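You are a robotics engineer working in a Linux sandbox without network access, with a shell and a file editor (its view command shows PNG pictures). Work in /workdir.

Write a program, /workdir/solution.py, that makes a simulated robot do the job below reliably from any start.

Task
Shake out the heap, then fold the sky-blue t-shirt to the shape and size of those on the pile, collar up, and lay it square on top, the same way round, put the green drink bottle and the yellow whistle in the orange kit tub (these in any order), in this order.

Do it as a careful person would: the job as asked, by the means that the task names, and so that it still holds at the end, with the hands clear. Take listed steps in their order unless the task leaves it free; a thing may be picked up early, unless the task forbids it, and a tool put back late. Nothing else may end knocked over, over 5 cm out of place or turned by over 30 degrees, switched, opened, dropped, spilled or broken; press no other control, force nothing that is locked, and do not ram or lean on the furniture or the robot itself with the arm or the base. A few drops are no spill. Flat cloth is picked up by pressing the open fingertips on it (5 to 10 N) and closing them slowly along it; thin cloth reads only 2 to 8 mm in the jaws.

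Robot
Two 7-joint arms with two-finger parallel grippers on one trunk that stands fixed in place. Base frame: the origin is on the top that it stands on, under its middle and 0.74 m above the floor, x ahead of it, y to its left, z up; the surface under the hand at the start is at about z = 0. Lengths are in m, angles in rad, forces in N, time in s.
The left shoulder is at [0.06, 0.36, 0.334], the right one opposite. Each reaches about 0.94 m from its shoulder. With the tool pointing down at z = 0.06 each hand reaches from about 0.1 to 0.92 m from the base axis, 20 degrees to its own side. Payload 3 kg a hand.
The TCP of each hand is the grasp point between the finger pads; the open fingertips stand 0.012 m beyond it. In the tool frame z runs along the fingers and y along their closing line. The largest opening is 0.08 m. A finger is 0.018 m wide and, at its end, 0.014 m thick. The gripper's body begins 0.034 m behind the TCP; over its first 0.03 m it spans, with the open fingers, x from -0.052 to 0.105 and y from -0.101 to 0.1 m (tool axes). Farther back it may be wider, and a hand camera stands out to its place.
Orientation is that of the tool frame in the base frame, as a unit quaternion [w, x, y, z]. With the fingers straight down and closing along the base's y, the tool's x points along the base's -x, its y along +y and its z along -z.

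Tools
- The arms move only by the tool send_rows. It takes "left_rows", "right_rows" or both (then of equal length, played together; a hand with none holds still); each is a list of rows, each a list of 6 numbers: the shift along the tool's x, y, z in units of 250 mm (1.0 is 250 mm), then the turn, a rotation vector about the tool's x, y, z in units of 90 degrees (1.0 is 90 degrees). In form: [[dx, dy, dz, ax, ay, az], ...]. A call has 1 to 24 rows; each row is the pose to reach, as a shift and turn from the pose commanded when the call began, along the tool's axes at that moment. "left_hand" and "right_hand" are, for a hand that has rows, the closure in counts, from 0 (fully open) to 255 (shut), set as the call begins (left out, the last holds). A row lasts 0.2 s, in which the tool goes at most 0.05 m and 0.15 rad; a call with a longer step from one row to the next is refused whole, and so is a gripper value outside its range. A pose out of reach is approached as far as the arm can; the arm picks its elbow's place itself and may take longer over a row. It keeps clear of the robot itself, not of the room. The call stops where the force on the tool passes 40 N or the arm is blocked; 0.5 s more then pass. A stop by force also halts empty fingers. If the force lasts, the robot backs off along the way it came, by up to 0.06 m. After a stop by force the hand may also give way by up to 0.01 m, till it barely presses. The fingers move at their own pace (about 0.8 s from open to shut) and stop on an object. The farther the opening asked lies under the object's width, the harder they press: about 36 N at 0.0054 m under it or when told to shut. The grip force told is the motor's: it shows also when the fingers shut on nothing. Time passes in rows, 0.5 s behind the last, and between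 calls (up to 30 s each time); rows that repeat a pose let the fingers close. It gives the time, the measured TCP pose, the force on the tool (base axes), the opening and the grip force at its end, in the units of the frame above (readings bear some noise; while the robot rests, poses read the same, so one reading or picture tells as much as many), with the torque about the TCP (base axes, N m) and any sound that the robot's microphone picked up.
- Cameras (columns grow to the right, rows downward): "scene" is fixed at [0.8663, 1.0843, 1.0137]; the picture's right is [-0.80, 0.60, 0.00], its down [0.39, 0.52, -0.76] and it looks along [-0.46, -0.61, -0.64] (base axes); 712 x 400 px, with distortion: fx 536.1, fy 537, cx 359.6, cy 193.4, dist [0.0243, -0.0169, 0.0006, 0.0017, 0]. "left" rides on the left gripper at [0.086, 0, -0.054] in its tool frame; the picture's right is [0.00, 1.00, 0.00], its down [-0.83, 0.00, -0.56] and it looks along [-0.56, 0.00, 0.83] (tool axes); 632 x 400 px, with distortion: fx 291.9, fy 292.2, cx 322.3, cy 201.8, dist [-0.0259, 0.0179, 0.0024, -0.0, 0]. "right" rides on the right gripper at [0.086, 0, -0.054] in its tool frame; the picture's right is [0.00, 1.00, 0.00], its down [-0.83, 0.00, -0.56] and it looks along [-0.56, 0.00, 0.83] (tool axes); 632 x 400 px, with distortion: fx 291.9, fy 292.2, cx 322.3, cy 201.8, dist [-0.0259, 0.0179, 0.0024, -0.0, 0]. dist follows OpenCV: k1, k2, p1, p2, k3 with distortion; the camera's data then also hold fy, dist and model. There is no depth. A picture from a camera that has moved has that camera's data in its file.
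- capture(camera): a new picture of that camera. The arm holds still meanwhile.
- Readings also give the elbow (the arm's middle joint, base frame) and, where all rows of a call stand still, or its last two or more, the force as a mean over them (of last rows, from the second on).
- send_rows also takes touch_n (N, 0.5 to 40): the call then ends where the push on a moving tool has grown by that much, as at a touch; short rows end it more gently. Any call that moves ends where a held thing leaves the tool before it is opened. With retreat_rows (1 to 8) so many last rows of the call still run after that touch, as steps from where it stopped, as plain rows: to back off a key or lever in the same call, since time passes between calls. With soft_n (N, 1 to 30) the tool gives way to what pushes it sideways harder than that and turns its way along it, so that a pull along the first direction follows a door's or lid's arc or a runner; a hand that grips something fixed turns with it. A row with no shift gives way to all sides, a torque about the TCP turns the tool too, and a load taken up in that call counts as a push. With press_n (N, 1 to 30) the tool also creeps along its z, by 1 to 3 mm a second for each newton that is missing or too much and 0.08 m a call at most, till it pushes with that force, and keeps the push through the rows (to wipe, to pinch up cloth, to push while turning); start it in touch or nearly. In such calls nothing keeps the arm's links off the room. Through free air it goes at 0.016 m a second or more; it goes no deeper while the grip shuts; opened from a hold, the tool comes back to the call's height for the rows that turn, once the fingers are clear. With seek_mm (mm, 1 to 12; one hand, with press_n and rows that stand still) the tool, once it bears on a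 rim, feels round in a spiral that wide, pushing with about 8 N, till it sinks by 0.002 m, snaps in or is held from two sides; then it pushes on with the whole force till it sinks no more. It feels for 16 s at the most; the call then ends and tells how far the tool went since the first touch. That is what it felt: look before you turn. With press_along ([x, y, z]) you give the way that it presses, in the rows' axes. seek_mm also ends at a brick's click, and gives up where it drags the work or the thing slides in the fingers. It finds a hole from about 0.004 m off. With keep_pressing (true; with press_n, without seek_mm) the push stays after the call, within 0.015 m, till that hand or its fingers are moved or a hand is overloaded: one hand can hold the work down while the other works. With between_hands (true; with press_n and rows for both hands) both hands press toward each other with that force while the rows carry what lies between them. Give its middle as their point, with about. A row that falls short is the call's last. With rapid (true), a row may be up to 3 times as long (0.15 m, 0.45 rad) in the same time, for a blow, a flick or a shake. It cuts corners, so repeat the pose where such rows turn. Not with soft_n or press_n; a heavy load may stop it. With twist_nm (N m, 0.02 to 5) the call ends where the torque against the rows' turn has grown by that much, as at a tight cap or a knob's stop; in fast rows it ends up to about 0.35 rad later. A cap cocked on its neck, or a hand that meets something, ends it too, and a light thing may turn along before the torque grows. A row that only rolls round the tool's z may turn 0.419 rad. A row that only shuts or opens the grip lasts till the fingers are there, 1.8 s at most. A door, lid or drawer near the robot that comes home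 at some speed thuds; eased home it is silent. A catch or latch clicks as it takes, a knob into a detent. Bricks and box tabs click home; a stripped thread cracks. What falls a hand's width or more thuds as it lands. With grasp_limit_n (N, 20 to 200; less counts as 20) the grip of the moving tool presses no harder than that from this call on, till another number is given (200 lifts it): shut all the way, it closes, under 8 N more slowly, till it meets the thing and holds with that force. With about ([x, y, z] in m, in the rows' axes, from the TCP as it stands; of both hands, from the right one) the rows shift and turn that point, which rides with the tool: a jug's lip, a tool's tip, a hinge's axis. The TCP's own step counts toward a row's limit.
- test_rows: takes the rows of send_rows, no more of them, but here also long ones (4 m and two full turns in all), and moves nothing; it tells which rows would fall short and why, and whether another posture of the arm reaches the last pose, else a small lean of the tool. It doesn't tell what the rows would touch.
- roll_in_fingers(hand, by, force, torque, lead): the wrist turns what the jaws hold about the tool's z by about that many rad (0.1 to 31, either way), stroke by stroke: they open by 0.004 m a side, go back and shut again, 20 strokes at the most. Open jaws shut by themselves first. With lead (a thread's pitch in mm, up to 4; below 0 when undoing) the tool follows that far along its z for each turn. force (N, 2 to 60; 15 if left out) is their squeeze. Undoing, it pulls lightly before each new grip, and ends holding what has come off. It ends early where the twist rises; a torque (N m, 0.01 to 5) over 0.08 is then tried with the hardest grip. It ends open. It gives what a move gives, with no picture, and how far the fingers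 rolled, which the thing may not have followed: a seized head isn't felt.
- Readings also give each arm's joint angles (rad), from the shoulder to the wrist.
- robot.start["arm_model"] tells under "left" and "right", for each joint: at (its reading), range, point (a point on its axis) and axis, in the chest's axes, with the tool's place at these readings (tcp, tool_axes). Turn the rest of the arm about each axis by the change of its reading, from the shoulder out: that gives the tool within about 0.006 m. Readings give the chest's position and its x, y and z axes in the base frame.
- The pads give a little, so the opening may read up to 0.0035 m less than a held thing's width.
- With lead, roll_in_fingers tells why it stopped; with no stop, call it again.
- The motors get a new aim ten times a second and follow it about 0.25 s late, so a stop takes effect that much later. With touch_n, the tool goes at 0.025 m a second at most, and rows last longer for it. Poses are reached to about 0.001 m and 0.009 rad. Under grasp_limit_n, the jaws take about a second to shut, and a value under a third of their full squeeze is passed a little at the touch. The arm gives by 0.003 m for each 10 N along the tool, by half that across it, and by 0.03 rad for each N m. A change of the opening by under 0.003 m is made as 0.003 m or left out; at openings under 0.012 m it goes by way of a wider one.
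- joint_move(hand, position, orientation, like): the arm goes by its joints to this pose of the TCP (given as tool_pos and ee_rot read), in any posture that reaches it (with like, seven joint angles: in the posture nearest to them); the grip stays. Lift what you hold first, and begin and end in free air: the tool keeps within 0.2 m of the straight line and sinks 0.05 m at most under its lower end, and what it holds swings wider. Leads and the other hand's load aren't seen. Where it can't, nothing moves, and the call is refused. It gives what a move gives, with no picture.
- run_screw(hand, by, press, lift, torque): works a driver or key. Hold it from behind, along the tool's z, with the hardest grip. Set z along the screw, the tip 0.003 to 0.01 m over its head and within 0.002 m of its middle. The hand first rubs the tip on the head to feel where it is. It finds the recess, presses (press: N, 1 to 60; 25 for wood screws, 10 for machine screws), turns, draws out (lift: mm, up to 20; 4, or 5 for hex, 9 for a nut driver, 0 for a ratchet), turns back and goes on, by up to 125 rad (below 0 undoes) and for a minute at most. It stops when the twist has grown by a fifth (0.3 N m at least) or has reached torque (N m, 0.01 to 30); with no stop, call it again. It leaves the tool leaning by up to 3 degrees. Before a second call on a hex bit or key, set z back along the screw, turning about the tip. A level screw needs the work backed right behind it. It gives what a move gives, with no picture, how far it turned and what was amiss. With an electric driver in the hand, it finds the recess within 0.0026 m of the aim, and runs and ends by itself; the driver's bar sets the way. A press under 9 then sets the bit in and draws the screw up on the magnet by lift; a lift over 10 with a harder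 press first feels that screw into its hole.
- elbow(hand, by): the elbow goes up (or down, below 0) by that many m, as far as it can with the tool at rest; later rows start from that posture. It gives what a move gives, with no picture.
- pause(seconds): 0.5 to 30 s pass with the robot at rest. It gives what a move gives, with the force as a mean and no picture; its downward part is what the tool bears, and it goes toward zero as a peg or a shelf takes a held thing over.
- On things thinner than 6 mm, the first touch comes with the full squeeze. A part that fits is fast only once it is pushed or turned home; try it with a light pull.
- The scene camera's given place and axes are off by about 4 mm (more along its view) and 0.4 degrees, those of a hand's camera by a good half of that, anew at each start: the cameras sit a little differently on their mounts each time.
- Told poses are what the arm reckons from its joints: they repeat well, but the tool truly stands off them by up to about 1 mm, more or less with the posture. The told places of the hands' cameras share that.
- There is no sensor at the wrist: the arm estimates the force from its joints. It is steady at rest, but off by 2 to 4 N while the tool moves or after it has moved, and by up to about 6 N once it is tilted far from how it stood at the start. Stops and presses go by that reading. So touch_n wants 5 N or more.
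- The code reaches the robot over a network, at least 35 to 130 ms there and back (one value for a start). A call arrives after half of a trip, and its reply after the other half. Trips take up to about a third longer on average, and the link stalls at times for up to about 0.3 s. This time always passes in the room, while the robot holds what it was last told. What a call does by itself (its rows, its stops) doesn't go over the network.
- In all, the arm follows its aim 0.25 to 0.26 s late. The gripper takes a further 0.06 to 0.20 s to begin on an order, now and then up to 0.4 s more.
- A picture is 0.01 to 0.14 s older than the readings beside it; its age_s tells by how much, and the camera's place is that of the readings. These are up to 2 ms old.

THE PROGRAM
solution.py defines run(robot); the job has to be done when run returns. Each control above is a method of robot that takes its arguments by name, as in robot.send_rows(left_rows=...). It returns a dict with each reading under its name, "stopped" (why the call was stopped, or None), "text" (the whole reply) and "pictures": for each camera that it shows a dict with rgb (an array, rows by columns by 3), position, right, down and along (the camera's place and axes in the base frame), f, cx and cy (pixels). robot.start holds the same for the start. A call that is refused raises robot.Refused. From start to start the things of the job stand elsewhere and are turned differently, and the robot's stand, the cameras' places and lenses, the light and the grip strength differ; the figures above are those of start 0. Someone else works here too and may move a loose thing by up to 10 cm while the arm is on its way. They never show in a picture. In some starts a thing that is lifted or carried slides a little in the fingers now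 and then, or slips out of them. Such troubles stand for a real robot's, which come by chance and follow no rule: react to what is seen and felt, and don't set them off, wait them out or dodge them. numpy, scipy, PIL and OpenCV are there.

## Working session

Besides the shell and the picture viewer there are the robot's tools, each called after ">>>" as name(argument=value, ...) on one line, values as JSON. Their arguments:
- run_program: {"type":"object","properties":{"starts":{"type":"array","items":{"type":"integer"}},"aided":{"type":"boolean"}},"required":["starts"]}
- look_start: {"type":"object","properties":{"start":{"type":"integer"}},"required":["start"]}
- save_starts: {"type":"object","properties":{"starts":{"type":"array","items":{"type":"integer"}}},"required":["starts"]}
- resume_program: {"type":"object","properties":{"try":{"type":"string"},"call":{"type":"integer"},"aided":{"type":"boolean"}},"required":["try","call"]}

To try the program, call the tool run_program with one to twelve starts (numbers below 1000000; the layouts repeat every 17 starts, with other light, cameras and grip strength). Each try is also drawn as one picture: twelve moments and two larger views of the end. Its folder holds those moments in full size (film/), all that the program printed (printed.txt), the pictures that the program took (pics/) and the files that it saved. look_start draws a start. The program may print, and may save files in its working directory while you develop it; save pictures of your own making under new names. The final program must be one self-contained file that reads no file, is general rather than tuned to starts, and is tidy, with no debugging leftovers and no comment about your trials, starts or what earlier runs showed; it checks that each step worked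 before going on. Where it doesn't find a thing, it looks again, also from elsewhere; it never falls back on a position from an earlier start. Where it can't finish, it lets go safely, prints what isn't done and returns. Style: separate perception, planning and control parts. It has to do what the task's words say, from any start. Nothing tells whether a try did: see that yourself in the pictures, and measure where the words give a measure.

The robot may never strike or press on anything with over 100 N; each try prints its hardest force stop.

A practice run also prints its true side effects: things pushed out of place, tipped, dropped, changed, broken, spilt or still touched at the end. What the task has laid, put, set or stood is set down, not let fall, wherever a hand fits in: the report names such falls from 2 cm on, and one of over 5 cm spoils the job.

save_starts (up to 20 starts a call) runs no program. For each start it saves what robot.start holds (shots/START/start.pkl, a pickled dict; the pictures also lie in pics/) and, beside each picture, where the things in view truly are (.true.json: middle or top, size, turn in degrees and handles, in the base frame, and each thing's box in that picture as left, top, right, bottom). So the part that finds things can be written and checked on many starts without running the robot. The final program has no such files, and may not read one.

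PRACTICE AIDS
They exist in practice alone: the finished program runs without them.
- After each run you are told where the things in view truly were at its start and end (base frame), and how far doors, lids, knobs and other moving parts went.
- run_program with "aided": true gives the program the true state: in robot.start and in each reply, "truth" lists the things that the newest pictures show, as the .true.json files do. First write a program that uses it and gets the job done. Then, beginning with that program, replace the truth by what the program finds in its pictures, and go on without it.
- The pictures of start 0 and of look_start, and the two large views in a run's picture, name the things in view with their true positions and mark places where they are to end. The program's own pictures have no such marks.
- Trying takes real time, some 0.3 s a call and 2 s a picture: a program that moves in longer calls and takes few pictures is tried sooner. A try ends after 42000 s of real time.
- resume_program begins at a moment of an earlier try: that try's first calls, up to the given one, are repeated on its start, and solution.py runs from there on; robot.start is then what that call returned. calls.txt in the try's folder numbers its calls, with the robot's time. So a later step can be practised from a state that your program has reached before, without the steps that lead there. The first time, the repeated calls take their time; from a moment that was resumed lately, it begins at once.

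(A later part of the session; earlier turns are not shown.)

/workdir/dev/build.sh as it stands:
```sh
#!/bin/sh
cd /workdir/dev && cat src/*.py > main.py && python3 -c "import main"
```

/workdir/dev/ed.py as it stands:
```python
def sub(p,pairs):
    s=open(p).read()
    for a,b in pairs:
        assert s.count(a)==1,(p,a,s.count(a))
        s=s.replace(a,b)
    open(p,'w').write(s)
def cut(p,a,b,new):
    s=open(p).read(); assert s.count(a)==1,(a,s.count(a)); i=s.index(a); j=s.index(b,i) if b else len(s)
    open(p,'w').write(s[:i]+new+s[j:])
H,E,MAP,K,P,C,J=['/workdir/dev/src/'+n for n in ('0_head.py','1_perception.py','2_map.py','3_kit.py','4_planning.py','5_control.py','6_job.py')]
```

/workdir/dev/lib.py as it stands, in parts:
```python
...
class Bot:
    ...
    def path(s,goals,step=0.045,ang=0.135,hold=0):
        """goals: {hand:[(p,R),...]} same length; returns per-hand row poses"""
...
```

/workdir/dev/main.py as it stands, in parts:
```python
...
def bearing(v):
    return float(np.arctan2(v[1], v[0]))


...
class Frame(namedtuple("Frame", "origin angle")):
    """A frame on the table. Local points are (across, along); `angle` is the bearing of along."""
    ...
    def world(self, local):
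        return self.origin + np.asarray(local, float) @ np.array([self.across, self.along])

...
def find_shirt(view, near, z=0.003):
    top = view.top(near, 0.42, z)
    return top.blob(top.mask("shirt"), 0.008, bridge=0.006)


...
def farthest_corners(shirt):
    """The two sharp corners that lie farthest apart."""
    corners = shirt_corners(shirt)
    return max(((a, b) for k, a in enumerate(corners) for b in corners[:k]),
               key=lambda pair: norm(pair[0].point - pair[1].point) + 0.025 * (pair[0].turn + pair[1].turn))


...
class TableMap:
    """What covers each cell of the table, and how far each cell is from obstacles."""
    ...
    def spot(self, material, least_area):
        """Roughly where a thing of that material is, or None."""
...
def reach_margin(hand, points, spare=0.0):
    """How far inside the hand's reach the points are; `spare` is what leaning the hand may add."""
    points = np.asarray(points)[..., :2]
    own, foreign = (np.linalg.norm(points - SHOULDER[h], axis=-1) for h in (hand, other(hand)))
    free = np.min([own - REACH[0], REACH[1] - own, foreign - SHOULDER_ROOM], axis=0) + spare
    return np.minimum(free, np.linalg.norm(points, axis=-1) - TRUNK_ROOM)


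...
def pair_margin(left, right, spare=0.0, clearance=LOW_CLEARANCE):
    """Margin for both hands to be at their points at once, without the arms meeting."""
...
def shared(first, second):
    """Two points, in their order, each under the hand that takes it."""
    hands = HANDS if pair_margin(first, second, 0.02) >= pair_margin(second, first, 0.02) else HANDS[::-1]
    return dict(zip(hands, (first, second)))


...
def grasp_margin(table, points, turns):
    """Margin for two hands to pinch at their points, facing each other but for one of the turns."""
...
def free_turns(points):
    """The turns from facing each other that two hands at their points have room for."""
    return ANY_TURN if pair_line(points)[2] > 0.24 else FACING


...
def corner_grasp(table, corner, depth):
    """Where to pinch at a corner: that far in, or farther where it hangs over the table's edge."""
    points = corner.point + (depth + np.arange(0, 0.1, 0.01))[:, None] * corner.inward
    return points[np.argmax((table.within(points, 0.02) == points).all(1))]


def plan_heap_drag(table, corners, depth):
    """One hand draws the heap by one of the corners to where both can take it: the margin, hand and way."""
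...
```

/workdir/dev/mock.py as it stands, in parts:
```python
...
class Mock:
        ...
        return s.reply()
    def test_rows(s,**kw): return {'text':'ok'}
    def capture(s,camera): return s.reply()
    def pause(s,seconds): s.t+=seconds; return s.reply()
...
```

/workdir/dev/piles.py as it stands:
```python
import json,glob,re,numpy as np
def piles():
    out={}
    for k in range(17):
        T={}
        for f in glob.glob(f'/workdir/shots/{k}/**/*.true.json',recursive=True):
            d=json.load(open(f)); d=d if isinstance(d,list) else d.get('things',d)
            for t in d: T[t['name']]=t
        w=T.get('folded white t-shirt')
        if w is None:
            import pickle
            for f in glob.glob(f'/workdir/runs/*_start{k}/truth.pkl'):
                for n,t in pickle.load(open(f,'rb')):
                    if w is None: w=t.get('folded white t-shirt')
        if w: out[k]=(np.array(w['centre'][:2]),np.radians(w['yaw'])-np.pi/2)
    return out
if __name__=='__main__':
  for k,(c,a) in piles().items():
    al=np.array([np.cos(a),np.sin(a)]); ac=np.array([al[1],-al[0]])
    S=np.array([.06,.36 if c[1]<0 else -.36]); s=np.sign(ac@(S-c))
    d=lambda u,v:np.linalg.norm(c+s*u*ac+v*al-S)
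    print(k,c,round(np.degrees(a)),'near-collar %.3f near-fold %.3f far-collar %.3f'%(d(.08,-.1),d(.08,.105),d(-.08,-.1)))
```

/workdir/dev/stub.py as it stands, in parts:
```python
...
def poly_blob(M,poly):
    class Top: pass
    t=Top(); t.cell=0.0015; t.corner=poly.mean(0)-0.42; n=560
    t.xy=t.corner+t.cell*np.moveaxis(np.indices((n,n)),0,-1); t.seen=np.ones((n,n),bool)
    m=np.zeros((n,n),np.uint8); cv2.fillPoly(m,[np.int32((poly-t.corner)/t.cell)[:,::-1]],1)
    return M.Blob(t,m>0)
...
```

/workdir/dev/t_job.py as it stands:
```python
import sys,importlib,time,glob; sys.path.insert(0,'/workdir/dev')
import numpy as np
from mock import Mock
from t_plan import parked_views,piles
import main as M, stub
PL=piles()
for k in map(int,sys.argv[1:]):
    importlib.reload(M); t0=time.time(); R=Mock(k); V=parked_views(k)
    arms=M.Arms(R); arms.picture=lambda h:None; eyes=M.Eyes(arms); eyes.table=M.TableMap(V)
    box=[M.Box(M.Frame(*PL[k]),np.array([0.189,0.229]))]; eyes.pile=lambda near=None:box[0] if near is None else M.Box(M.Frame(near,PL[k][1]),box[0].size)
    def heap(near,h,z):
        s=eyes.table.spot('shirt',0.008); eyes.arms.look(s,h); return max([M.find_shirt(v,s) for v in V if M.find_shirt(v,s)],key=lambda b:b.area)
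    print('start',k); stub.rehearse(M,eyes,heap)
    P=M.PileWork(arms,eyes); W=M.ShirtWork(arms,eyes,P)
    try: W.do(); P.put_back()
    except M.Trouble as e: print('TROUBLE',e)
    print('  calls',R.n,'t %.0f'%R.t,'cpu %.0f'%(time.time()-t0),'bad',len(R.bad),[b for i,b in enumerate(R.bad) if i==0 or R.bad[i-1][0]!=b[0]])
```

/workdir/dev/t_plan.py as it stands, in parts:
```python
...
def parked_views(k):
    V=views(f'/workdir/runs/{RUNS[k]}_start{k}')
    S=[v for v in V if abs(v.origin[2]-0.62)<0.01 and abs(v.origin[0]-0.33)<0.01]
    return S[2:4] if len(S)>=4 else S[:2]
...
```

```bash
cd /workdir/dev; cat src/3_kit.py; cat stub.py; cat batch.py; python3 - <<'EOF'
s=open('mock.py').read()
if 'test_rows' not in s:
    s=s.replace("    def capture(s,camera)","    def test_rows(s,**kw): return {'text':'ok'}\n    def capture(s,camera)")
    open('mock.py','w').write(s)
EOF
sh build.sh; nproc; (timeout 570 python3 t_job.py 0 2 4 6 8 10 12 14 16 > /tmp/m0.txt 2>&1 &) ; (timeout 570 python3 t_job.py 1 3 5 7 9 11 13 15 > /tmp/m1.txt 2>&1 &)
```

```text
# --- The kit ---

# `frame` has its origin where the thing is grasped, at height z, and `along` toward cap or mouthpiece.
# `round` tells that it is round there, seen from above.
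Item = namedtuple("Item", "frame z round")
RING = toward(np.linspace(0, 2 * np.pi, 24, endpoint=False)).T


def fit_solid(view, blob, solid, guesses):
    """The frame in which a solid (points: across, along, z) shows the blob's hull, and the misfit."""
    seen = (blob.outline @ RING.T).max(0)
    scale = ((view.origin[2] - blob.top.z) / (view.origin[2] - solid[:, 2]))[:, None]

    def misfit(q):
        shown = view.origin[:2] + scale * (Frame(q[:2], q[2]).world(solid[:, :2]) - view.origin[:2])
        return (shown @ RING.T).max(0) - seen

    best = min((least_squares(misfit, np.r_[blob.centre, angle], loss="soft_l1", f_scale=0.002, x_scale=[1, 1, 10])
                for angle in guesses), key=lambda fit: fit.cost)
    return Frame(best.x[:2], wrap(best.x[2])), float(np.mean(np.abs(best.fun)))


def find_tub(view, near):
    """The tub's frame; `along` runs its long way."""
    top = view.top(near, 0.24, TUB_RIM)
    blob = top.blob(top.mask("orange"), 0.008, bridge=0.012, smooth=0.004)
    if blob is None or not blob.whole:
        return None
    corners = centred_rectangle(TUB_SIZE - 0.024)
    rim = (corners[:, None] + 0.012 * RING).reshape(-1, 2)
    solid = np.array([at(p, z) for p in rim for z in (TUB_FLOOR, TUB_RIM)])
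    frame, misfit = fit_solid(view, blob, solid, [long_axis(blob)])
    return frame if misfit < 0.005 else None


def support_under(view, point):
    """The height of what a standing thing stands on: the table or a board."""
    top = view.top(point, 0.045, BOARD_TOP)
    return BOARD_TOP if top.mask("wood").sum() > 0.35 * top.mask("table").sum() else 0.0


def find_bottle(view, near):
    top = view.top(near, 0.24, 0.05)
    green = top.mask("green")
    close = ndimage.distance_transform_edt(~ndimage.binary_opening(green)) * top.cell < 0.06
    blob = top.blob(green | (top.mask("white") & close), 0.002, bridge=0.008, smooth=0.005)
    if blob is None or not blob.whole or (green & blob.patch).sum() * top.cell ** 2 < 1e-4:
        return None
    rings = np.array([[*(radius * spoke), height] for height, radius in BOTTLE_PROFILE for spoke in RING])
    upright, upright_misfit = fit_solid(view, blob, rings + [0, 0, BOARD_TOP / 2], [0.0])
    lying, lying_misfit = fit_solid(view, blob, rings[:, [0, 2, 1]] + [0, -BOTTLE_MIDDLE, BOTTLE_RADIUS],
                                    long_axis(blob) + np.array([0, np.pi]))
    if min(upright_misfit, lying_misfit) > 0.008:
        return None
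    if upright_misfit < lying_misfit:
        return Item(Frame(upright.origin, 0.0), support_under(view, upright.origin) + BOTTLE_CAP, True)
    return Item(lying, BOTTLE_RADIUS, False)


def find_whistle(view, near):
    top = view.top(near, 0.22, 0.016, 0.001)
    blob = top.blob(top.mask("yellow"), 2.5e-4, bridge=0.004, smooth=0.004)
    if blob is None or not blob.whole:
        return None
    depth = ndimage.distance_transform_edt(blob.patch)
    chamber = top.xy[depth > 0.85 * depth.max()].mean(0)
    axis = np.linalg.eigh(np.cov(blob.points.T))[1][:, 1]
    return Item(Frame(chamber, bearing(axis * np.sign(axis @ (blob.centre - chamber) + 1e-9))), 0.016, True)


def spot_in_tub(view, near, z, materials):
    """Where a picture shows one of the materials inside the tub, at about that height; or None."""
    tub = find_tub(view, near)
    if tub is None:
        return None
    top = view.top(tub.origin, 0.11, z)
    inside = (np.abs(tub.local(top.xy)) < TUB_SIZE / 2 - 0.01).all(-1)
    shown = ndimage.binary_opening(inside & top.any_of(materials), iterations=2)
    return top.xy[shown].mean(0) if shown.sum() * top.cell ** 2 > 2.5e-4 else None


def shows_at(view, point, z, materials):
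    """Whether a picture shows one of the materials at a place."""
    return view.top(point, 0.006, z, 0.001).any_of(materials).mean() > 0.5


"""Synthetic shirt pictures, so that the job's motions can be rehearsed without cloth."""
import numpy as np, cv2
def poly_blob(M,poly):
    class Top: pass
    t=Top(); t.cell=0.0015; t.corner=poly.mean(0)-0.42; n=560
    t.xy=t.corner+t.cell*np.moveaxis(np.indices((n,n)),0,-1); t.seen=np.ones((n,n),bool)
    m=np.zeros((n,n),np.uint8); cv2.fillPoly(m,[np.int32((poly-t.corner)/t.cell)[:,::-1]],1)
    return M.Blob(t,m>0)
def rehearse(M,eyes,real_shirt=None):
    """replaces eyes.shirt by a sequence of ideal states"""
    st={'poly':None,'print':False,'n':0}; real=real_shirt or eyes.shirt
    def shirt(near=None,height=0.66,z=0.003):
        if st['poly'] is None: return real(near,height,z)
        eyes.arms.look(st['poly'].mean(0) if near is None else near,height); return poly_blob(M,st['poly'])
    eyes.shirt=shirt
    lay0=M.plan_lay
    def plan_lay(table,points,turns,lay,hands,site,apart,end_z):
        print('  lay',lay.travel,'at',site.origin.round(2),round(np.degrees(site.angle)),flush=True)
        if lay is not M.HEM_LAY:
            h=np.array([[.1625,0],[.155,.25],[.24,.31]]); st['poly']=site.world(np.vstack([h,h[::-1]*[-1,1]])); st['print']=lay is M.SLEEVE_LAY
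            if lay is M.SLEEVE_LAY: apart=(apart[0],0.44)
        else: st['poly']=site.world(M.SHIRT_OUTLINE); st['print']=False
        return lay0(table,points,turns,lay,hands,site,apart,end_z)
    M.plan_lay=plan_lay
    M.shows_print=lambda s,h:st['print']
    drag=M.plan_heap_drag
    def plan_heap_drag(table,corners,depth):
        m,hand,way=drag(table,corners,depth); print('  drag %.3f'%m,hand,way[0].round(2),way[-1].round(2),flush=True)
        F=M.Frame(way[-1,:2],M.bearing(way[-4,:2]-way[-1,:2])); st['poly']=F.world([[0,-0.03],[.1,.15],[.1,.25],[0,.42],[-.1,.25],[-.1,.15]])
        return m,hand,way
    M.plan_heap_drag=plan_heap_drag
    sf=M.plan_side_fold
    def plan_side_fold(table,frame,side,edges,crease,*a):
        P=frame.local(st['poly']); P[:,0]=side*np.minimum(side*P[:,0],0.095); st['poly']=frame.world(P); return sf(table,frame,side,edges,crease,*a)
    M.plan_side_fold=plan_side_fold
    cf=M.plan_cross_fold
    def plan_cross_fold(frame,edges,crease,pitch):
        st['poly']=frame.world(M.rectangle(0.095,crease-0.235,crease+0.008)); return cf(frame,edges,crease,pitch)
    M.plan_cross_fold=plan_cross_fold
    tw=M.plan_carry
    def plan_carry(table,package,edges,pile,pitch):
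        st['poly']=pile.frame.world(M.rectangle(0.095,-.115,.115)); r=tw(table,package,edges,pile,pitch)
        print('  carry',{h:(w[0].round(2).tolist(),w[-1].round(2).tolist()) for h,w in r.items()},flush=True); return r
    M.plan_carry=plan_carry
    un=M.plan_unfoldings
    def plan_unfolding(table,collar):
        ch=un(table,collar); hand,way=ch[0]; print('  unfold',hand,way[[0,3,-1]].round(2).tolist(),flush=True)
        F=M.Frame(way[-1,:2],M.bearing(way[-2,:2]-way[-1,:2])); st['poly']=F.world([[0,-0.03],[.1,.1],[.1,.2],[0,.32],[-.1,.2],[-.1,.1]])
        return ch
    M.plan_unfoldings=plan_unfolding
    faults=['test']
    M.stack_fault=lambda s,p:faults.pop() if faults else None
    eyes.pile_middle=lambda near:(eyes.arms.look(near,0.45),near)[1]
    eyes.survey=lambda *a:None
import sys; sys.path.insert(0,'/workdir/dev')
from spy import *
import main as M
def batch(robot,variant,limit,redo=False):
    LIMIT[0]=limit
    for k,v in variant.items(): setattr(M,k,v)
    for n in ('item','pile','pile_middle'): tell(M.Eyes,n)
    for n in ('plan_folding_site','plan_first_site','plan_pile_shift','find_hem','fit_flat_shirt','fit_folded_side','shows_print','side_points','bounding_box','end_points'): tell(M,n)
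    tell(M,'plan_side_lay',lambda r:(r[0],r[1],r[3])); tell(M.Arms,'pinch'); tell(M.Arms,'push')
    fault=M.stack_fault; forced=['forced']*redo
    def stack_fault(shirt,pile):
        e=np.percentile(pile.frame.local(shirt.outline),[1.5,98.5],axis=0); r=fault(shirt,pile)
        print('STACKED',np.round(1000*(e-[-pile.size/2,pile.size/2])).ravel(),r); return r or (forced.pop() if forced else None)
    M.stack_fault=stack_fault
    M.run(robot)
2
```

```bash
sleep 330; cat /tmp/m0.txt /tmp/m1.txt | grep -v "^  lay\|carry" | cut -c1-260
```

```text
start 0
  drag 0.030 left [ 0.29  0.6   0.01 -2.34  0.  ] [ 0.47 -0.2   0.03 -2.34  0.  ]
Starting on the shirt again, as test
  unfold left [[0.53, 0.41, 0.01, -1.57, 0.0], [0.51, -0.07, 0.48, -1.57, 0.0], [0.51, 0.23, 0.05, -1.57, 0.0]]
  calls 164 t 413 cpu 16 bad 0 []
start 2
Starting on the shirt again, as test
  unfold right [[0.36, -0.4, 0.01, 0.0, 0.0], [0.34, 0.08, 0.48, 0.0, 0.0], [0.34, -0.22, 0.05, 0.0, 0.0]]
  calls 135 t 317 cpu 16 bad 0 []
start 4
  drag 0.030 right [ 0.39 -0.45  0.01  0.34  0.  ] [0.52 0.08 0.03 0.34 0.  ]
  drag 0.030 left [ 0.52  0.08  0.01 -2.38  0.  ] [ 0.32 -0.2   0.03 -2.38  0.  ]
Starting on the shirt again, as test
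  unfold right [[0.48, -0.3, 0.01, 1.57, 0.0], [0.31, 0.14, 0.48, 1.57, 0.0], [0.31, -0.16, 0.05, 1.57, 0.0]]
  calls 148 t 343 cpu 15 bad 0 []
start 6
Starting on the shirt again, as test
  unfold right [[0.44, -0.35, 0.01, 1.57, 0.0], [0.33, 0.12, 0.48, 1.57, 0.0], [0.33, -0.18, 0.05, 1.57, 0.0]]
  calls 135 t 319 cpu 14 bad 0 []
start 8
Starting on the shirt again, as test
  unfold right [[0.36, -0.38, 0.01, 0.0, 0.0], [0.43, 0.1, 0.48, 0.0, 0.0], [0.43, -0.2, 0.05, 0.0, 0.0]]
  calls 135 t 316 cpu 13 bad 0 []
start 10
  drag 0.030 right [ 0.35 -0.48  0.01  0.27  0.  ] [ 0.52 -0.04  0.03  0.27  0.  ]
  drag 0.030 right [ 0.52 -0.04  0.01  0.84  0.  ] [ 0.32 -0.2   0.03  0.84  0.  ]
Starting on the shirt again, as test
  unfold right [[0.44, -0.33, 0.01, 1.57, 0.0], [0.42, 0.11, 0.48, 1.57, 0.0], [0.42, -0.19, 0.05, 1.57, 0.0]]
  calls 148 t 342 cpu 17 bad 0 []
start 12
Starting on the shirt again, as test
  unfold right [[0.42, -0.41, 0.01, 0.0, 0.0], [0.35, 0.08, 0.48, 0.0, 0.0], [0.35, -0.22, 0.05, 0.0, 0.0]]
  calls 135 t 325 cpu 13 bad 0 []
start 14
Starting on the shirt again, as test
  unfold right [[0.48, -0.34, 0.01, 1.57, 0.0], [0.43, 0.2, 0.48, 1.57, 0.0], [0.43, -0.1, 0.05, 1.57, 0.0]]
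  calls 135 t 319 cpu 14 bad 0 []
start 16
Starting on the shirt again, as test
  unfold right [[0.44, -0.27, 0.01, 1.57, 0.0], [0.3, 0.18, 0.48, 1.57, 0.0], [0.3, -0.12, 0.05, 1.57, 0.0]]
  calls 135 t 316 cpu 12 bad 0 []
start 1
Starting on the shirt again, as test
  unfold right [[0.48, -0.33, 0.01, 1.57, 0.0], [0.43, 0.2, 0.48, 1.57, 0.0], [0.43, -0.1, 0.05, 1.57, 0.0]]
  calls 117 t 272 cpu 16 bad 0 []
start 3
Starting on the shirt again, as test
  unfold right [[0.46, -0.4, 0.01, 1.57, 0.0], [0.43, 0.12, 0.48, 1.57, 0.0], [0.43, -0.18, 0.05, 1.57, 0.0]]
  calls 117 t 272 cpu 15 bad 0 []
start 5
Starting on the shirt again, as test
  unfold right [[0.47, -0.26, 0.01, 1.57, 0.0], [0.43, 0.2, 0.48, 1.57, 0.0], [0.43, -0.1, 0.05, 1.57, 0.0]]
  calls 135 t 320 cpu 16 bad 0 []
start 7
Starting on the shirt again, as test
  unfold right [[0.39, -0.33, 0.01, 1.57, 0.0], [0.43, 0.2, 0.48, 1.57, 0.0], [0.43, -0.1, 0.05, 1.57, 0.0]]
  calls 117 t 270 cpu 14 bad 0 []
start 9
  drag 0.030 right [ 0.38 -0.39  0.01  0.76  0.  ] [0.32 0.2  0.03 0.76 0.  ]
  drag 0.030 right [0.32 0.2  0.01 1.43 0.  ] [ 0.32 -0.2   0.03  1.43  0.  ]
  drag 0.030 left [ 0.32 -0.2   0.01 -4.    0.  ] [ 0.32  0.    0.03 -4.    0.  ]
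  drag 0.030 left [ 0.32 -0.    0.01 -0.83  0.  ] [ 0.32 -0.2   0.03 -0.83  0.  ]
  drag 0.030 left [ 0.32 -0.2   0.01 -3.68  0.  ] [ 0.32  0.    0.03 -3.68  0.  ]
  drag 0.030 left [ 0.32 -0.    0.01 -0.84  0.  ] [ 0.32 -0.2   0.03 -0.84  0.  ]
  drag 0.030 left [ 0.32 -0.2   0.01 -3.64  0.  ] [ 0.32  0.    0.03 -3.64  0.  ]
  drag 0.030 left [ 0.32 -0.    0.01 -0.83  0.  ] [ 0.32 -0.2   0.03 -0.83  0.  ]
  drag 0.030 left [ 0.32 -0.2   0.01 -3.64  0.  ] [ 0.32  0.    0.03 -3.64  0.  ]
  drag 0.030 left [ 0.32 -0.    0.01 -0.83  0.  ] [ 0.32 -0.2   0.03 -0.83  0.  ]
  drag 0.030 left [ 0.32 -0.2   0.01 -3.72  0.  ] [ 0.32  0.    0.03 -3.72  0.  ]
  drag 0.030 left [ 0.32 -0.    0.01 -0.83  0.  ] [ 0.32 -0.2   0.03 -0.83  0.  ]
  drag 0.030 left [ 0.32 -0.2   0.01 -3.64  0.  ] [ 0.32  0.    0.03 -3.64  0.  ]
  drag 0.030 left [ 0.32 -0.    0.01 -0.83  0.  ] [ 0.32 -0.2   0.03 -0.83  0.  ]
  drag 0.030 left [ 0.32 -0.2   0.01 -3.64  0.  ] [ 0.32  0.    0.03 -3.64  0.  ]
  drag 0.030 left [ 0.32 -0.    0.01 -0.83  0.  ] [ 0.32 -0.2   0.03 -0.83  0.  ]
  drag 0.030 left [ 0.32 -0.2   0.01 -3.64  0.  ] [ 0.32  0.    0.03 -3.64  0.  ]
  drag 0.030 left [ 0.32 -0.    0.01 -0.83  0.  ] [ 0.32 -0.2   0.03 -0.83  0.  ]
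  drag 0.030 left [ 0.32 -0.2   0.01 -3.72  0.  ] [ 0.32  0.    0.03 -3.72  0.  ]
  drag 0.030 left [ 0.32 -0.    0.01 -0.83  0.  ] [ 0.32 -0.2   0.03 -0.83  0.  ]
  drag 0.030 left [ 0.32 -0.2   0.01 -3.64  0.  ] [ 0.32  0.    0.03 -3.64  0.  ]
  drag 0.030 left [ 0.32 -0.    0.01 -0.84  0.  ] [ 0.32 -0.2   0.03 -0.84  0.  ]
  drag 0.030 left [ 0.32 -0.2   0.01 -3.64  0.  ] [ 0.32  0.    0.03 -3.64  0.  ]
  drag 0.030 left [ 0.32 -0.    0.01 -0.83  0.  ] [ 0.32 -0.2   0.03 -0.83  0.  ]
  drag 0.030 left [ 0.32 -0.2   0.01 -3.64  0.  ] [ 0.32  0.    0.03 -3.64  0.  ]
  drag 0.030 left [ 0.32 -0.    0.01 -0.83  0.  ] [ 0.32 -0.2   0.03 -0.83  0.  ]
  drag 0.030 left [ 0.32 -0.2   0.01 -3.72  0.  ] [ 0.32  0.    0.03 -3.72  0.  ]
  drag 0.030 left [ 0.32 -0.    0.01 -0.83  0.  ] [ 0.32 -0.2   0.03 -0.83  0.  ]
  drag 0.030 left [ 0.32 -0.2   0.01 -3.64  0.  ] [ 0.32  0.    0.03 -3.64  0.  ]
  drag 0.030 left [ 0.32 -0.    0.01 -0.84  0.  ] [ 0.32 -0.2   0.03 -0.84  0.  ]
  drag 0.030 left [ 0.32 -0.2   0.01 -3.64  0.  ] [ 0.32  0.    0.03 -3.64  0.  ]
  drag 0.030 left [ 0.32 -0.    0.01 -0.83  0.  ] [ 0.32 -0.2   0.03 -0.83  0.  ]
  drag 0.030 left [ 0.32 -0.2   0.01 -3.64  0.  ] [ 0.32  0.    0.03 -3.64  0.  ]
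  drag 0.030 left [ 0.32 -0.    0.01 -0.83  0.  ] [ 0.32 -0.2   0.03 -0.83  0.  ]
  drag 0.030 left [ 0.32 -0.2   0.01 -3.72  0.  ] [ 0.32  0.    0.03 -3.72  0.  ]
  drag 0.030 left [ 0.32 -0.    0.01 -0.83  0.  ] [ 0.32 -0.2   0.03 -0.83  0.  ]
  drag 0.030 left [ 0.32 -0.2   0.01 -3.64  0.  ] [ 0.32  0.    0.03 -3.64  0.  ]
  drag 0.030 left [ 0.32 -0.    0.01 -0.84  0.  ] [ 0.32 -0.2   0.03 -0.84  0.  ]
  drag 0.030 left [ 0.32 -0.2   0.01 -3.64  0.  ] [ 0.32  0.    0.03 -3.64  0.  ]
  drag 0.030 left [ 0.32 -0.    0.01 -0.83  0.  ] [ 0.32 -0.2   0.03 -0.83  0.  ]
TROUBLE the shirt does not come to lie flat
  calls 281 t 613 cpu 46 bad 0 []
start 11
  drag 0.028 right [ 0.35 -0.4   0.01  0.43  0.  ] [0.52 0.16 0.03 0.43 0.  ]
Starting on the shirt again, as test
  unfold right [[0.45, -0.32, 0.01, 1.57, 0.0], [0.43, 0.18, 0.48, 1.57, 0.0], [0.43, -0.12, 0.05, 1.57, 0.0]]
  calls 142 t 325 cpu 14 bad 0 []
start 13
Starting on the shirt again, as test
  unfold right [[0.47, -0.36, 0.01, 1.57, 0.0], [0.43, 0.13, 0.48, 1.57, 0.0], [0.43, -0.17, 0.05, 1.57, 0.0]]
  calls 135 t 317 cpu 13 bad 0 []
start 15
  drag 0.030 left [0.4  0.69 0.01 0.34 0.  ] [0.32 0.08 0.03 0.34 0.  ]
Starting on the shirt again, as test
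  unfold left [[0.53, 0.41, 0.01, -1.57, 0.0], [0.43, -0.08, 0.48, -1.57, 0.0], [0.43, 0.22, 0.05, -1.57, 0.0]]
  calls 164 t 409 cpu 13 bad 0 []
```

```bash
cd /workdir/dev; cat > /tmp/d9.py <<'EOF'
import sys; sys.path.insert(0,'/workdir/dev')
import numpy as np, main as M
from t_plan import parked_views,piles
import matplotlib; matplotlib.use('Agg')
EOF
python3 /tmp/d9.py 2>&1 | tail -1; grep -n "def plan_heap_drag" -A28 v1.py; grep -n "def _shake_out" -A32 v1.py
```

```text
ModuleNotFoundError: No module named 'matplotlib'
986:def plan_heap_drag(table, corners):
987-    """One hand draws the heap by a corner to where both hands can take it."""
988-    t = np.linspace(0, 1, 14)[:, None]
989-    heights = np.r_[TIP, np.full(len(t) - 2, 0.07), 0.03]
990-    ends = [np.array([x, y]) for x in np.arange(0.32, 0.53, 0.05) for y in np.arange(-0.2, 0.21, 0.04)]
991-    choices = []
992-    for corner, inward in corners:
993-        start = corner + 0.03 * inward
994-        hand = choose_hand(start)
995-
996-        def merit(track):
997-            behind = np.linalg.norm(track - track[-1], axis=1)
998-            tails = [track[np.argmin(np.abs(behind - length))] for length in (0.3, 0.43)]
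999-            grasps = [grasp_margin(table, shared(tail, track[-1]), FACING) for tail in tails]
1000-            return (min(*grasps, 0.02, reach_margin(hand, track, 0.06).min())
1001-                    + 0.1 * np.minimum(table.room(table.cloth_room, track[2:]), 0.14).mean()
1002-                    + 0.1 * min(*table.room(table.cloth_room, np.array(tails + [track[-1]])), 0.16))
1003-
1004-        track = max((start + t * (end - start) + np.sin(np.pi * t) * bow * toward(bearing(end - start) + np.pi / 2)
1005-                     for end in ends for bow in (-0.12, -0.06, 0, 0.06, 0.12)), key=merit)
1006-        yaws = [bearing(inward) + flip + turn for turn in (0, 0.4, -0.4, 0.8, -0.8, 1.2, -1.2) for flip in (0, np.pi)]
1007-        way = best_heading(table, hand, np.array([waypoint(p, z, 0.0) for p, z in zip(track, heights)]), yaws)
1008-        margin = min(reach_margin(hand, start, 0.03), table.hand_clearance(start, way[0, 3]) + 0.01, 0.03)
1009-        choices.append((margin - 0.02 * norm(start - table.middle), hand, way))
1010-    return max(choices, key=lambda choice: choice[0])[1:]
1011-
1012-
1013-def fold_arc(start, end, height, land_z, count):
1014-    """Waypoints (yaw still zero) that turn a flap over without pulling at the cloth under it."""
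1623:    def _shake_out(self, shirt):
1624-        """Shake the shirt out by two of its corners; returns where it then lies."""
1625-        farthest, *neighbours = corner_pairs(shirt)
1626-        for corners in ([], neighbours, neighbours[::-1])[self.shakes % 3] + [farthest]:
1627-            points = shared(*(corner + 0.03 * inward for corner, inward in corners))
1628-            if grasp_margin(self.table, points, free_turns(points)) > 0:
1629-                break
1630-        else:
1631-            return self._drag(corners)
1632-        site = plan_first_site(self.table, self.way_round)
1633-        apart = min(pair_line(points)[2], 0.4), WIDEST_SPAN
1634-        stages = plan_lay(self.table, points, free_turns(points), SLEEVE_LAY, hands_across(site), site, apart, 0.03)
1635-        if not self._pinch_both(stages[0], HEAP_GAP):
1636-            return shirt.centre
1637-        self._hang_and_lay(*stages[1:])
1638-        self.arms.let_go(HANDS)
1639-        self.shakes += 1
1640-        return site.world([0, 0.16])
1641-
1642-    def _drag(self, corners):
1643-        hand, way = plan_heap_drag(self.table, corners)
1644-        held = self.arms.pinch({hand: way[0]}, HEAP_GAP) and self.arms.move({hand: way[1:]})
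1645-        self.arms.let_go([hand])
1646-        return way[-4 if held else 0][:2]
1647-
1648-    def _lay_by_hem(self, corners):
1649-        """Lay the shirt on the folding site by its hem; returns where it then lies, or None if out of reach."""
1650-        hem, hands = hem_frame(corners), hands_across(self.site)
1651-        sides = dict(zip(hands, (-1, 1)))
1652-        points = {hand: corner + CORNER_INSET * hem.along - sides[hand] * pinch_depth() * hem.across
1653-                  for hand, corner in zip(hands, corners)}
1654-        if grasp_margin(self.table, points, ABREAST) < -0.02:
1655-            return None
```

```bash
cd /workdir/dev; cat > /tmp/d9.py <<'EOF'
import sys; sys.path.insert(0,'/workdir/dev')
import numpy as np, main as M, cv2, stub
from t_plan import parked_views,piles
T=M.TableMap(parked_views(9))
print(T.low,T.high,T.middle)
pal=np.array([[0,0,0],[90,90,90],[160,160,160],[255,180,100],[80,120,170],[255,255,255],[0,120,255],[0,255,255],[0,200,0]],np.uint8)
im=cv2.resize(pal[T.kind],None,fx=2,fy=2,interpolation=0)
px=lambda p:tuple(int(v) for v in ((np.asarray(p)[:2]-T.xy[0,0])/T.CELL*2)[::-1])
V=parked_views(9); s=T.spot('shirt',0.008); sh=max([M.find_shirt(v,s) for v in V if M.find_shirt(v,s)],key=lambda b:b.area)
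for k in range(3):
    pair=M.farthest_corners(sh); pts=M.shared(*(M.corner_grasp(T,c,0.03) for c in pair))
    print('pair',{h:p.round(2) for h,p in pts.items()},round(M.grasp_margin(T,pts,M.free_turns(pts)),3),round(float(M.pair_margin(pts['left'],pts['right'],0.02)),3))
    m,hand,way=M.plan_heap_drag(T,pair,0.03)
    for a,b in zip(way,way[1:]): cv2.line(im,px(a),px(b),[(0,0,255),(0,255,0),(255,0,255)][k],2)
    F=M.Frame(way[-1,:2],M.bearing(way[-4,:2]-way[-1,:2])); poly=F.world([[0,-0.03],[.1,.15],[.1,.25],[0,.42],[-.1,.25],[-.1,.15]]); sh=stub.poly_blob(M,poly)
    cv2.polylines(im,[np.int32([px(p) for p in poly])],True,[(0,0,255),(0,255,0),(255,0,255)][k],1)
cv2.imwrite('/workdir/viz/a.png',im[::-1,::-1])
EOF
python3 /tmp/d9.py
```

```text
[ 0.   -0.56] [0.745 0.775] [0.43 0.06]
pair {'right': array([ 0.24, -0.52]), 'left': array([ 0.38, -0.39])} -0.03 -0.03
pair {'left': array([0.32, 0.2 ]), 'right': array([ 0.25, -0.18])} -0.013 -0.013
pair {'left': array([0.06, 0.09]), 'right': array([ 0.32, -0.2 ])} -0.027 -0.027
```

View /workdir/viz/a.png

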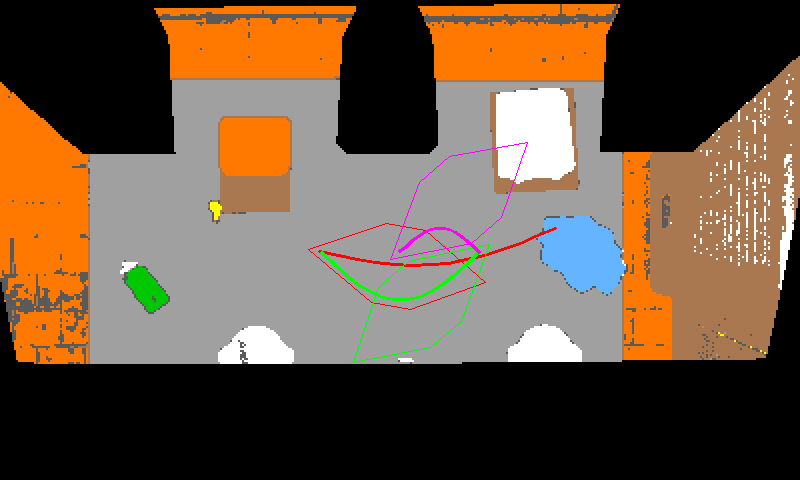

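```bash
cd /workdir/dev; python3 - <<'EOF'
from ed import *
sub(P,[("""            return (min(*grasps, 0.02, reach_margin(hand, track, 0.06).min())
""","""            return (min(*grasps, 0.06, reach_margin(hand, track, 0.1).min(), 0.3 * (behind[0] - 0.25))
""")])
EOF
sh build.sh; python3 /tmp/d9.py; (timeout 570 python3 t_job.py 0 4 10 > /tmp/m0.txt 2>&1 &) ; timeout 570 python3 t_job.py 9 11 15 > /tmp/m1.txt 2>&1; sleep 10; cat /tmp/m0.txt /tmp/m1.txt | grep -v "^  lay\|carry\|unfold\|again" | cut -c1-200 | head -40
```

```text
[ 0.   -0.56] [0.745 0.775] [0.43 0.06]
pair {'right': array([ 0.24, -0.52]), 'left': array([ 0.38, -0.39])} -0.03 -0.03
pair {'left': array([0.32, 0.16]), 'right': array([ 0.36, -0.23])} 0.058 0.058
pair {'left': array([0.05, 0.08]), 'right': array([ 0.32, -0.2 ])} -0.047 -0.047
start 0
  drag 0.030 left [ 0.29  0.6   0.01 -2.34  0.  ] [ 0.47 -0.2   0.03 -2.34  0.  ]
  calls 164 t 413 cpu 12 bad 0 []
start 4
  drag 0.030 right [ 0.39 -0.45  0.01  0.34  0.  ] [0.32 0.16 0.03 0.34 0.  ]
  calls 142 t 332 cpu 13 bad 0 []
start 10
  drag 0.030 right [ 0.35 -0.48  0.01  0.27  0.  ] [0.32 0.12 0.03 0.27 0.  ]
  calls 142 t 332 cpu 12 bad 0 []
start 9
  drag 0.030 right [ 0.38 -0.39  0.01  0.76  0.  ] [0.32 0.16 0.03 0.76 0.  ]
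  calls 141 t 327 cpu 13 bad 0 []
start 11
  drag 0.028 right [ 0.35 -0.4   0.01  0.43  0.  ] [0.37 0.2  0.03 0.43 0.  ]
  calls 142 t 325 cpu 12 bad 0 []
start 15
  drag 0.030 left [0.4  0.69 0.01 0.34 0.  ] [0.32 0.08 0.03 0.34 0.  ]
  calls 164 t 409 cpu 11 bad 0 []
```

```bash
cd /workdir/dev; cat > lint.py <<'EOF'
import ast,re,sys
s=open('/workdir/dev/main.py').read(); t=ast.parse(s)
names=set()
for n in ast.walk(t):
    if isinstance(n,(ast.FunctionDef,ast.ClassDef)): names.add(n.name)
for n in t.body:
    if isinstance(n,ast.Assign):
        for x in ast.walk(n.targets[0]):
            if isinstance(x,ast.Name): names.add(x.id)
    if isinstance(n,(ast.Import,ast.ImportFrom)):
        for a in n.names: names.add(a.asname or a.name)
print('unused',[n for n in sorted(names) if len(re.findall(r'\b'+n+r'\b',s))<2 and n not in('run','__init__')])
print('long',[i+1 for i,l in enumerate(s.split('\n')) if len(l)>120], 'lines',s.count('\n'))
import builtins
defined=set(dir(builtins))|names
for n in ast.walk(t):
    if isinstance(n,ast.Name) and isinstance(n.ctx,ast.Store): defined.add(n.id)
    if isinstance(n,ast.arg): defined.add(n.arg)
    if isinstance(n,ast.ExceptHandler) and n.name: defined.add(n.name)
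print('undefined',sorted({n.id for n in ast.walk(t) if isinstance(n,ast.Name) and n.id not in defined}))
EOF
python3 lint.py; cp main.py v2.py; cp main.py ../solution.py
```

```text
unused []
long [] lines 1992
undefined []
```

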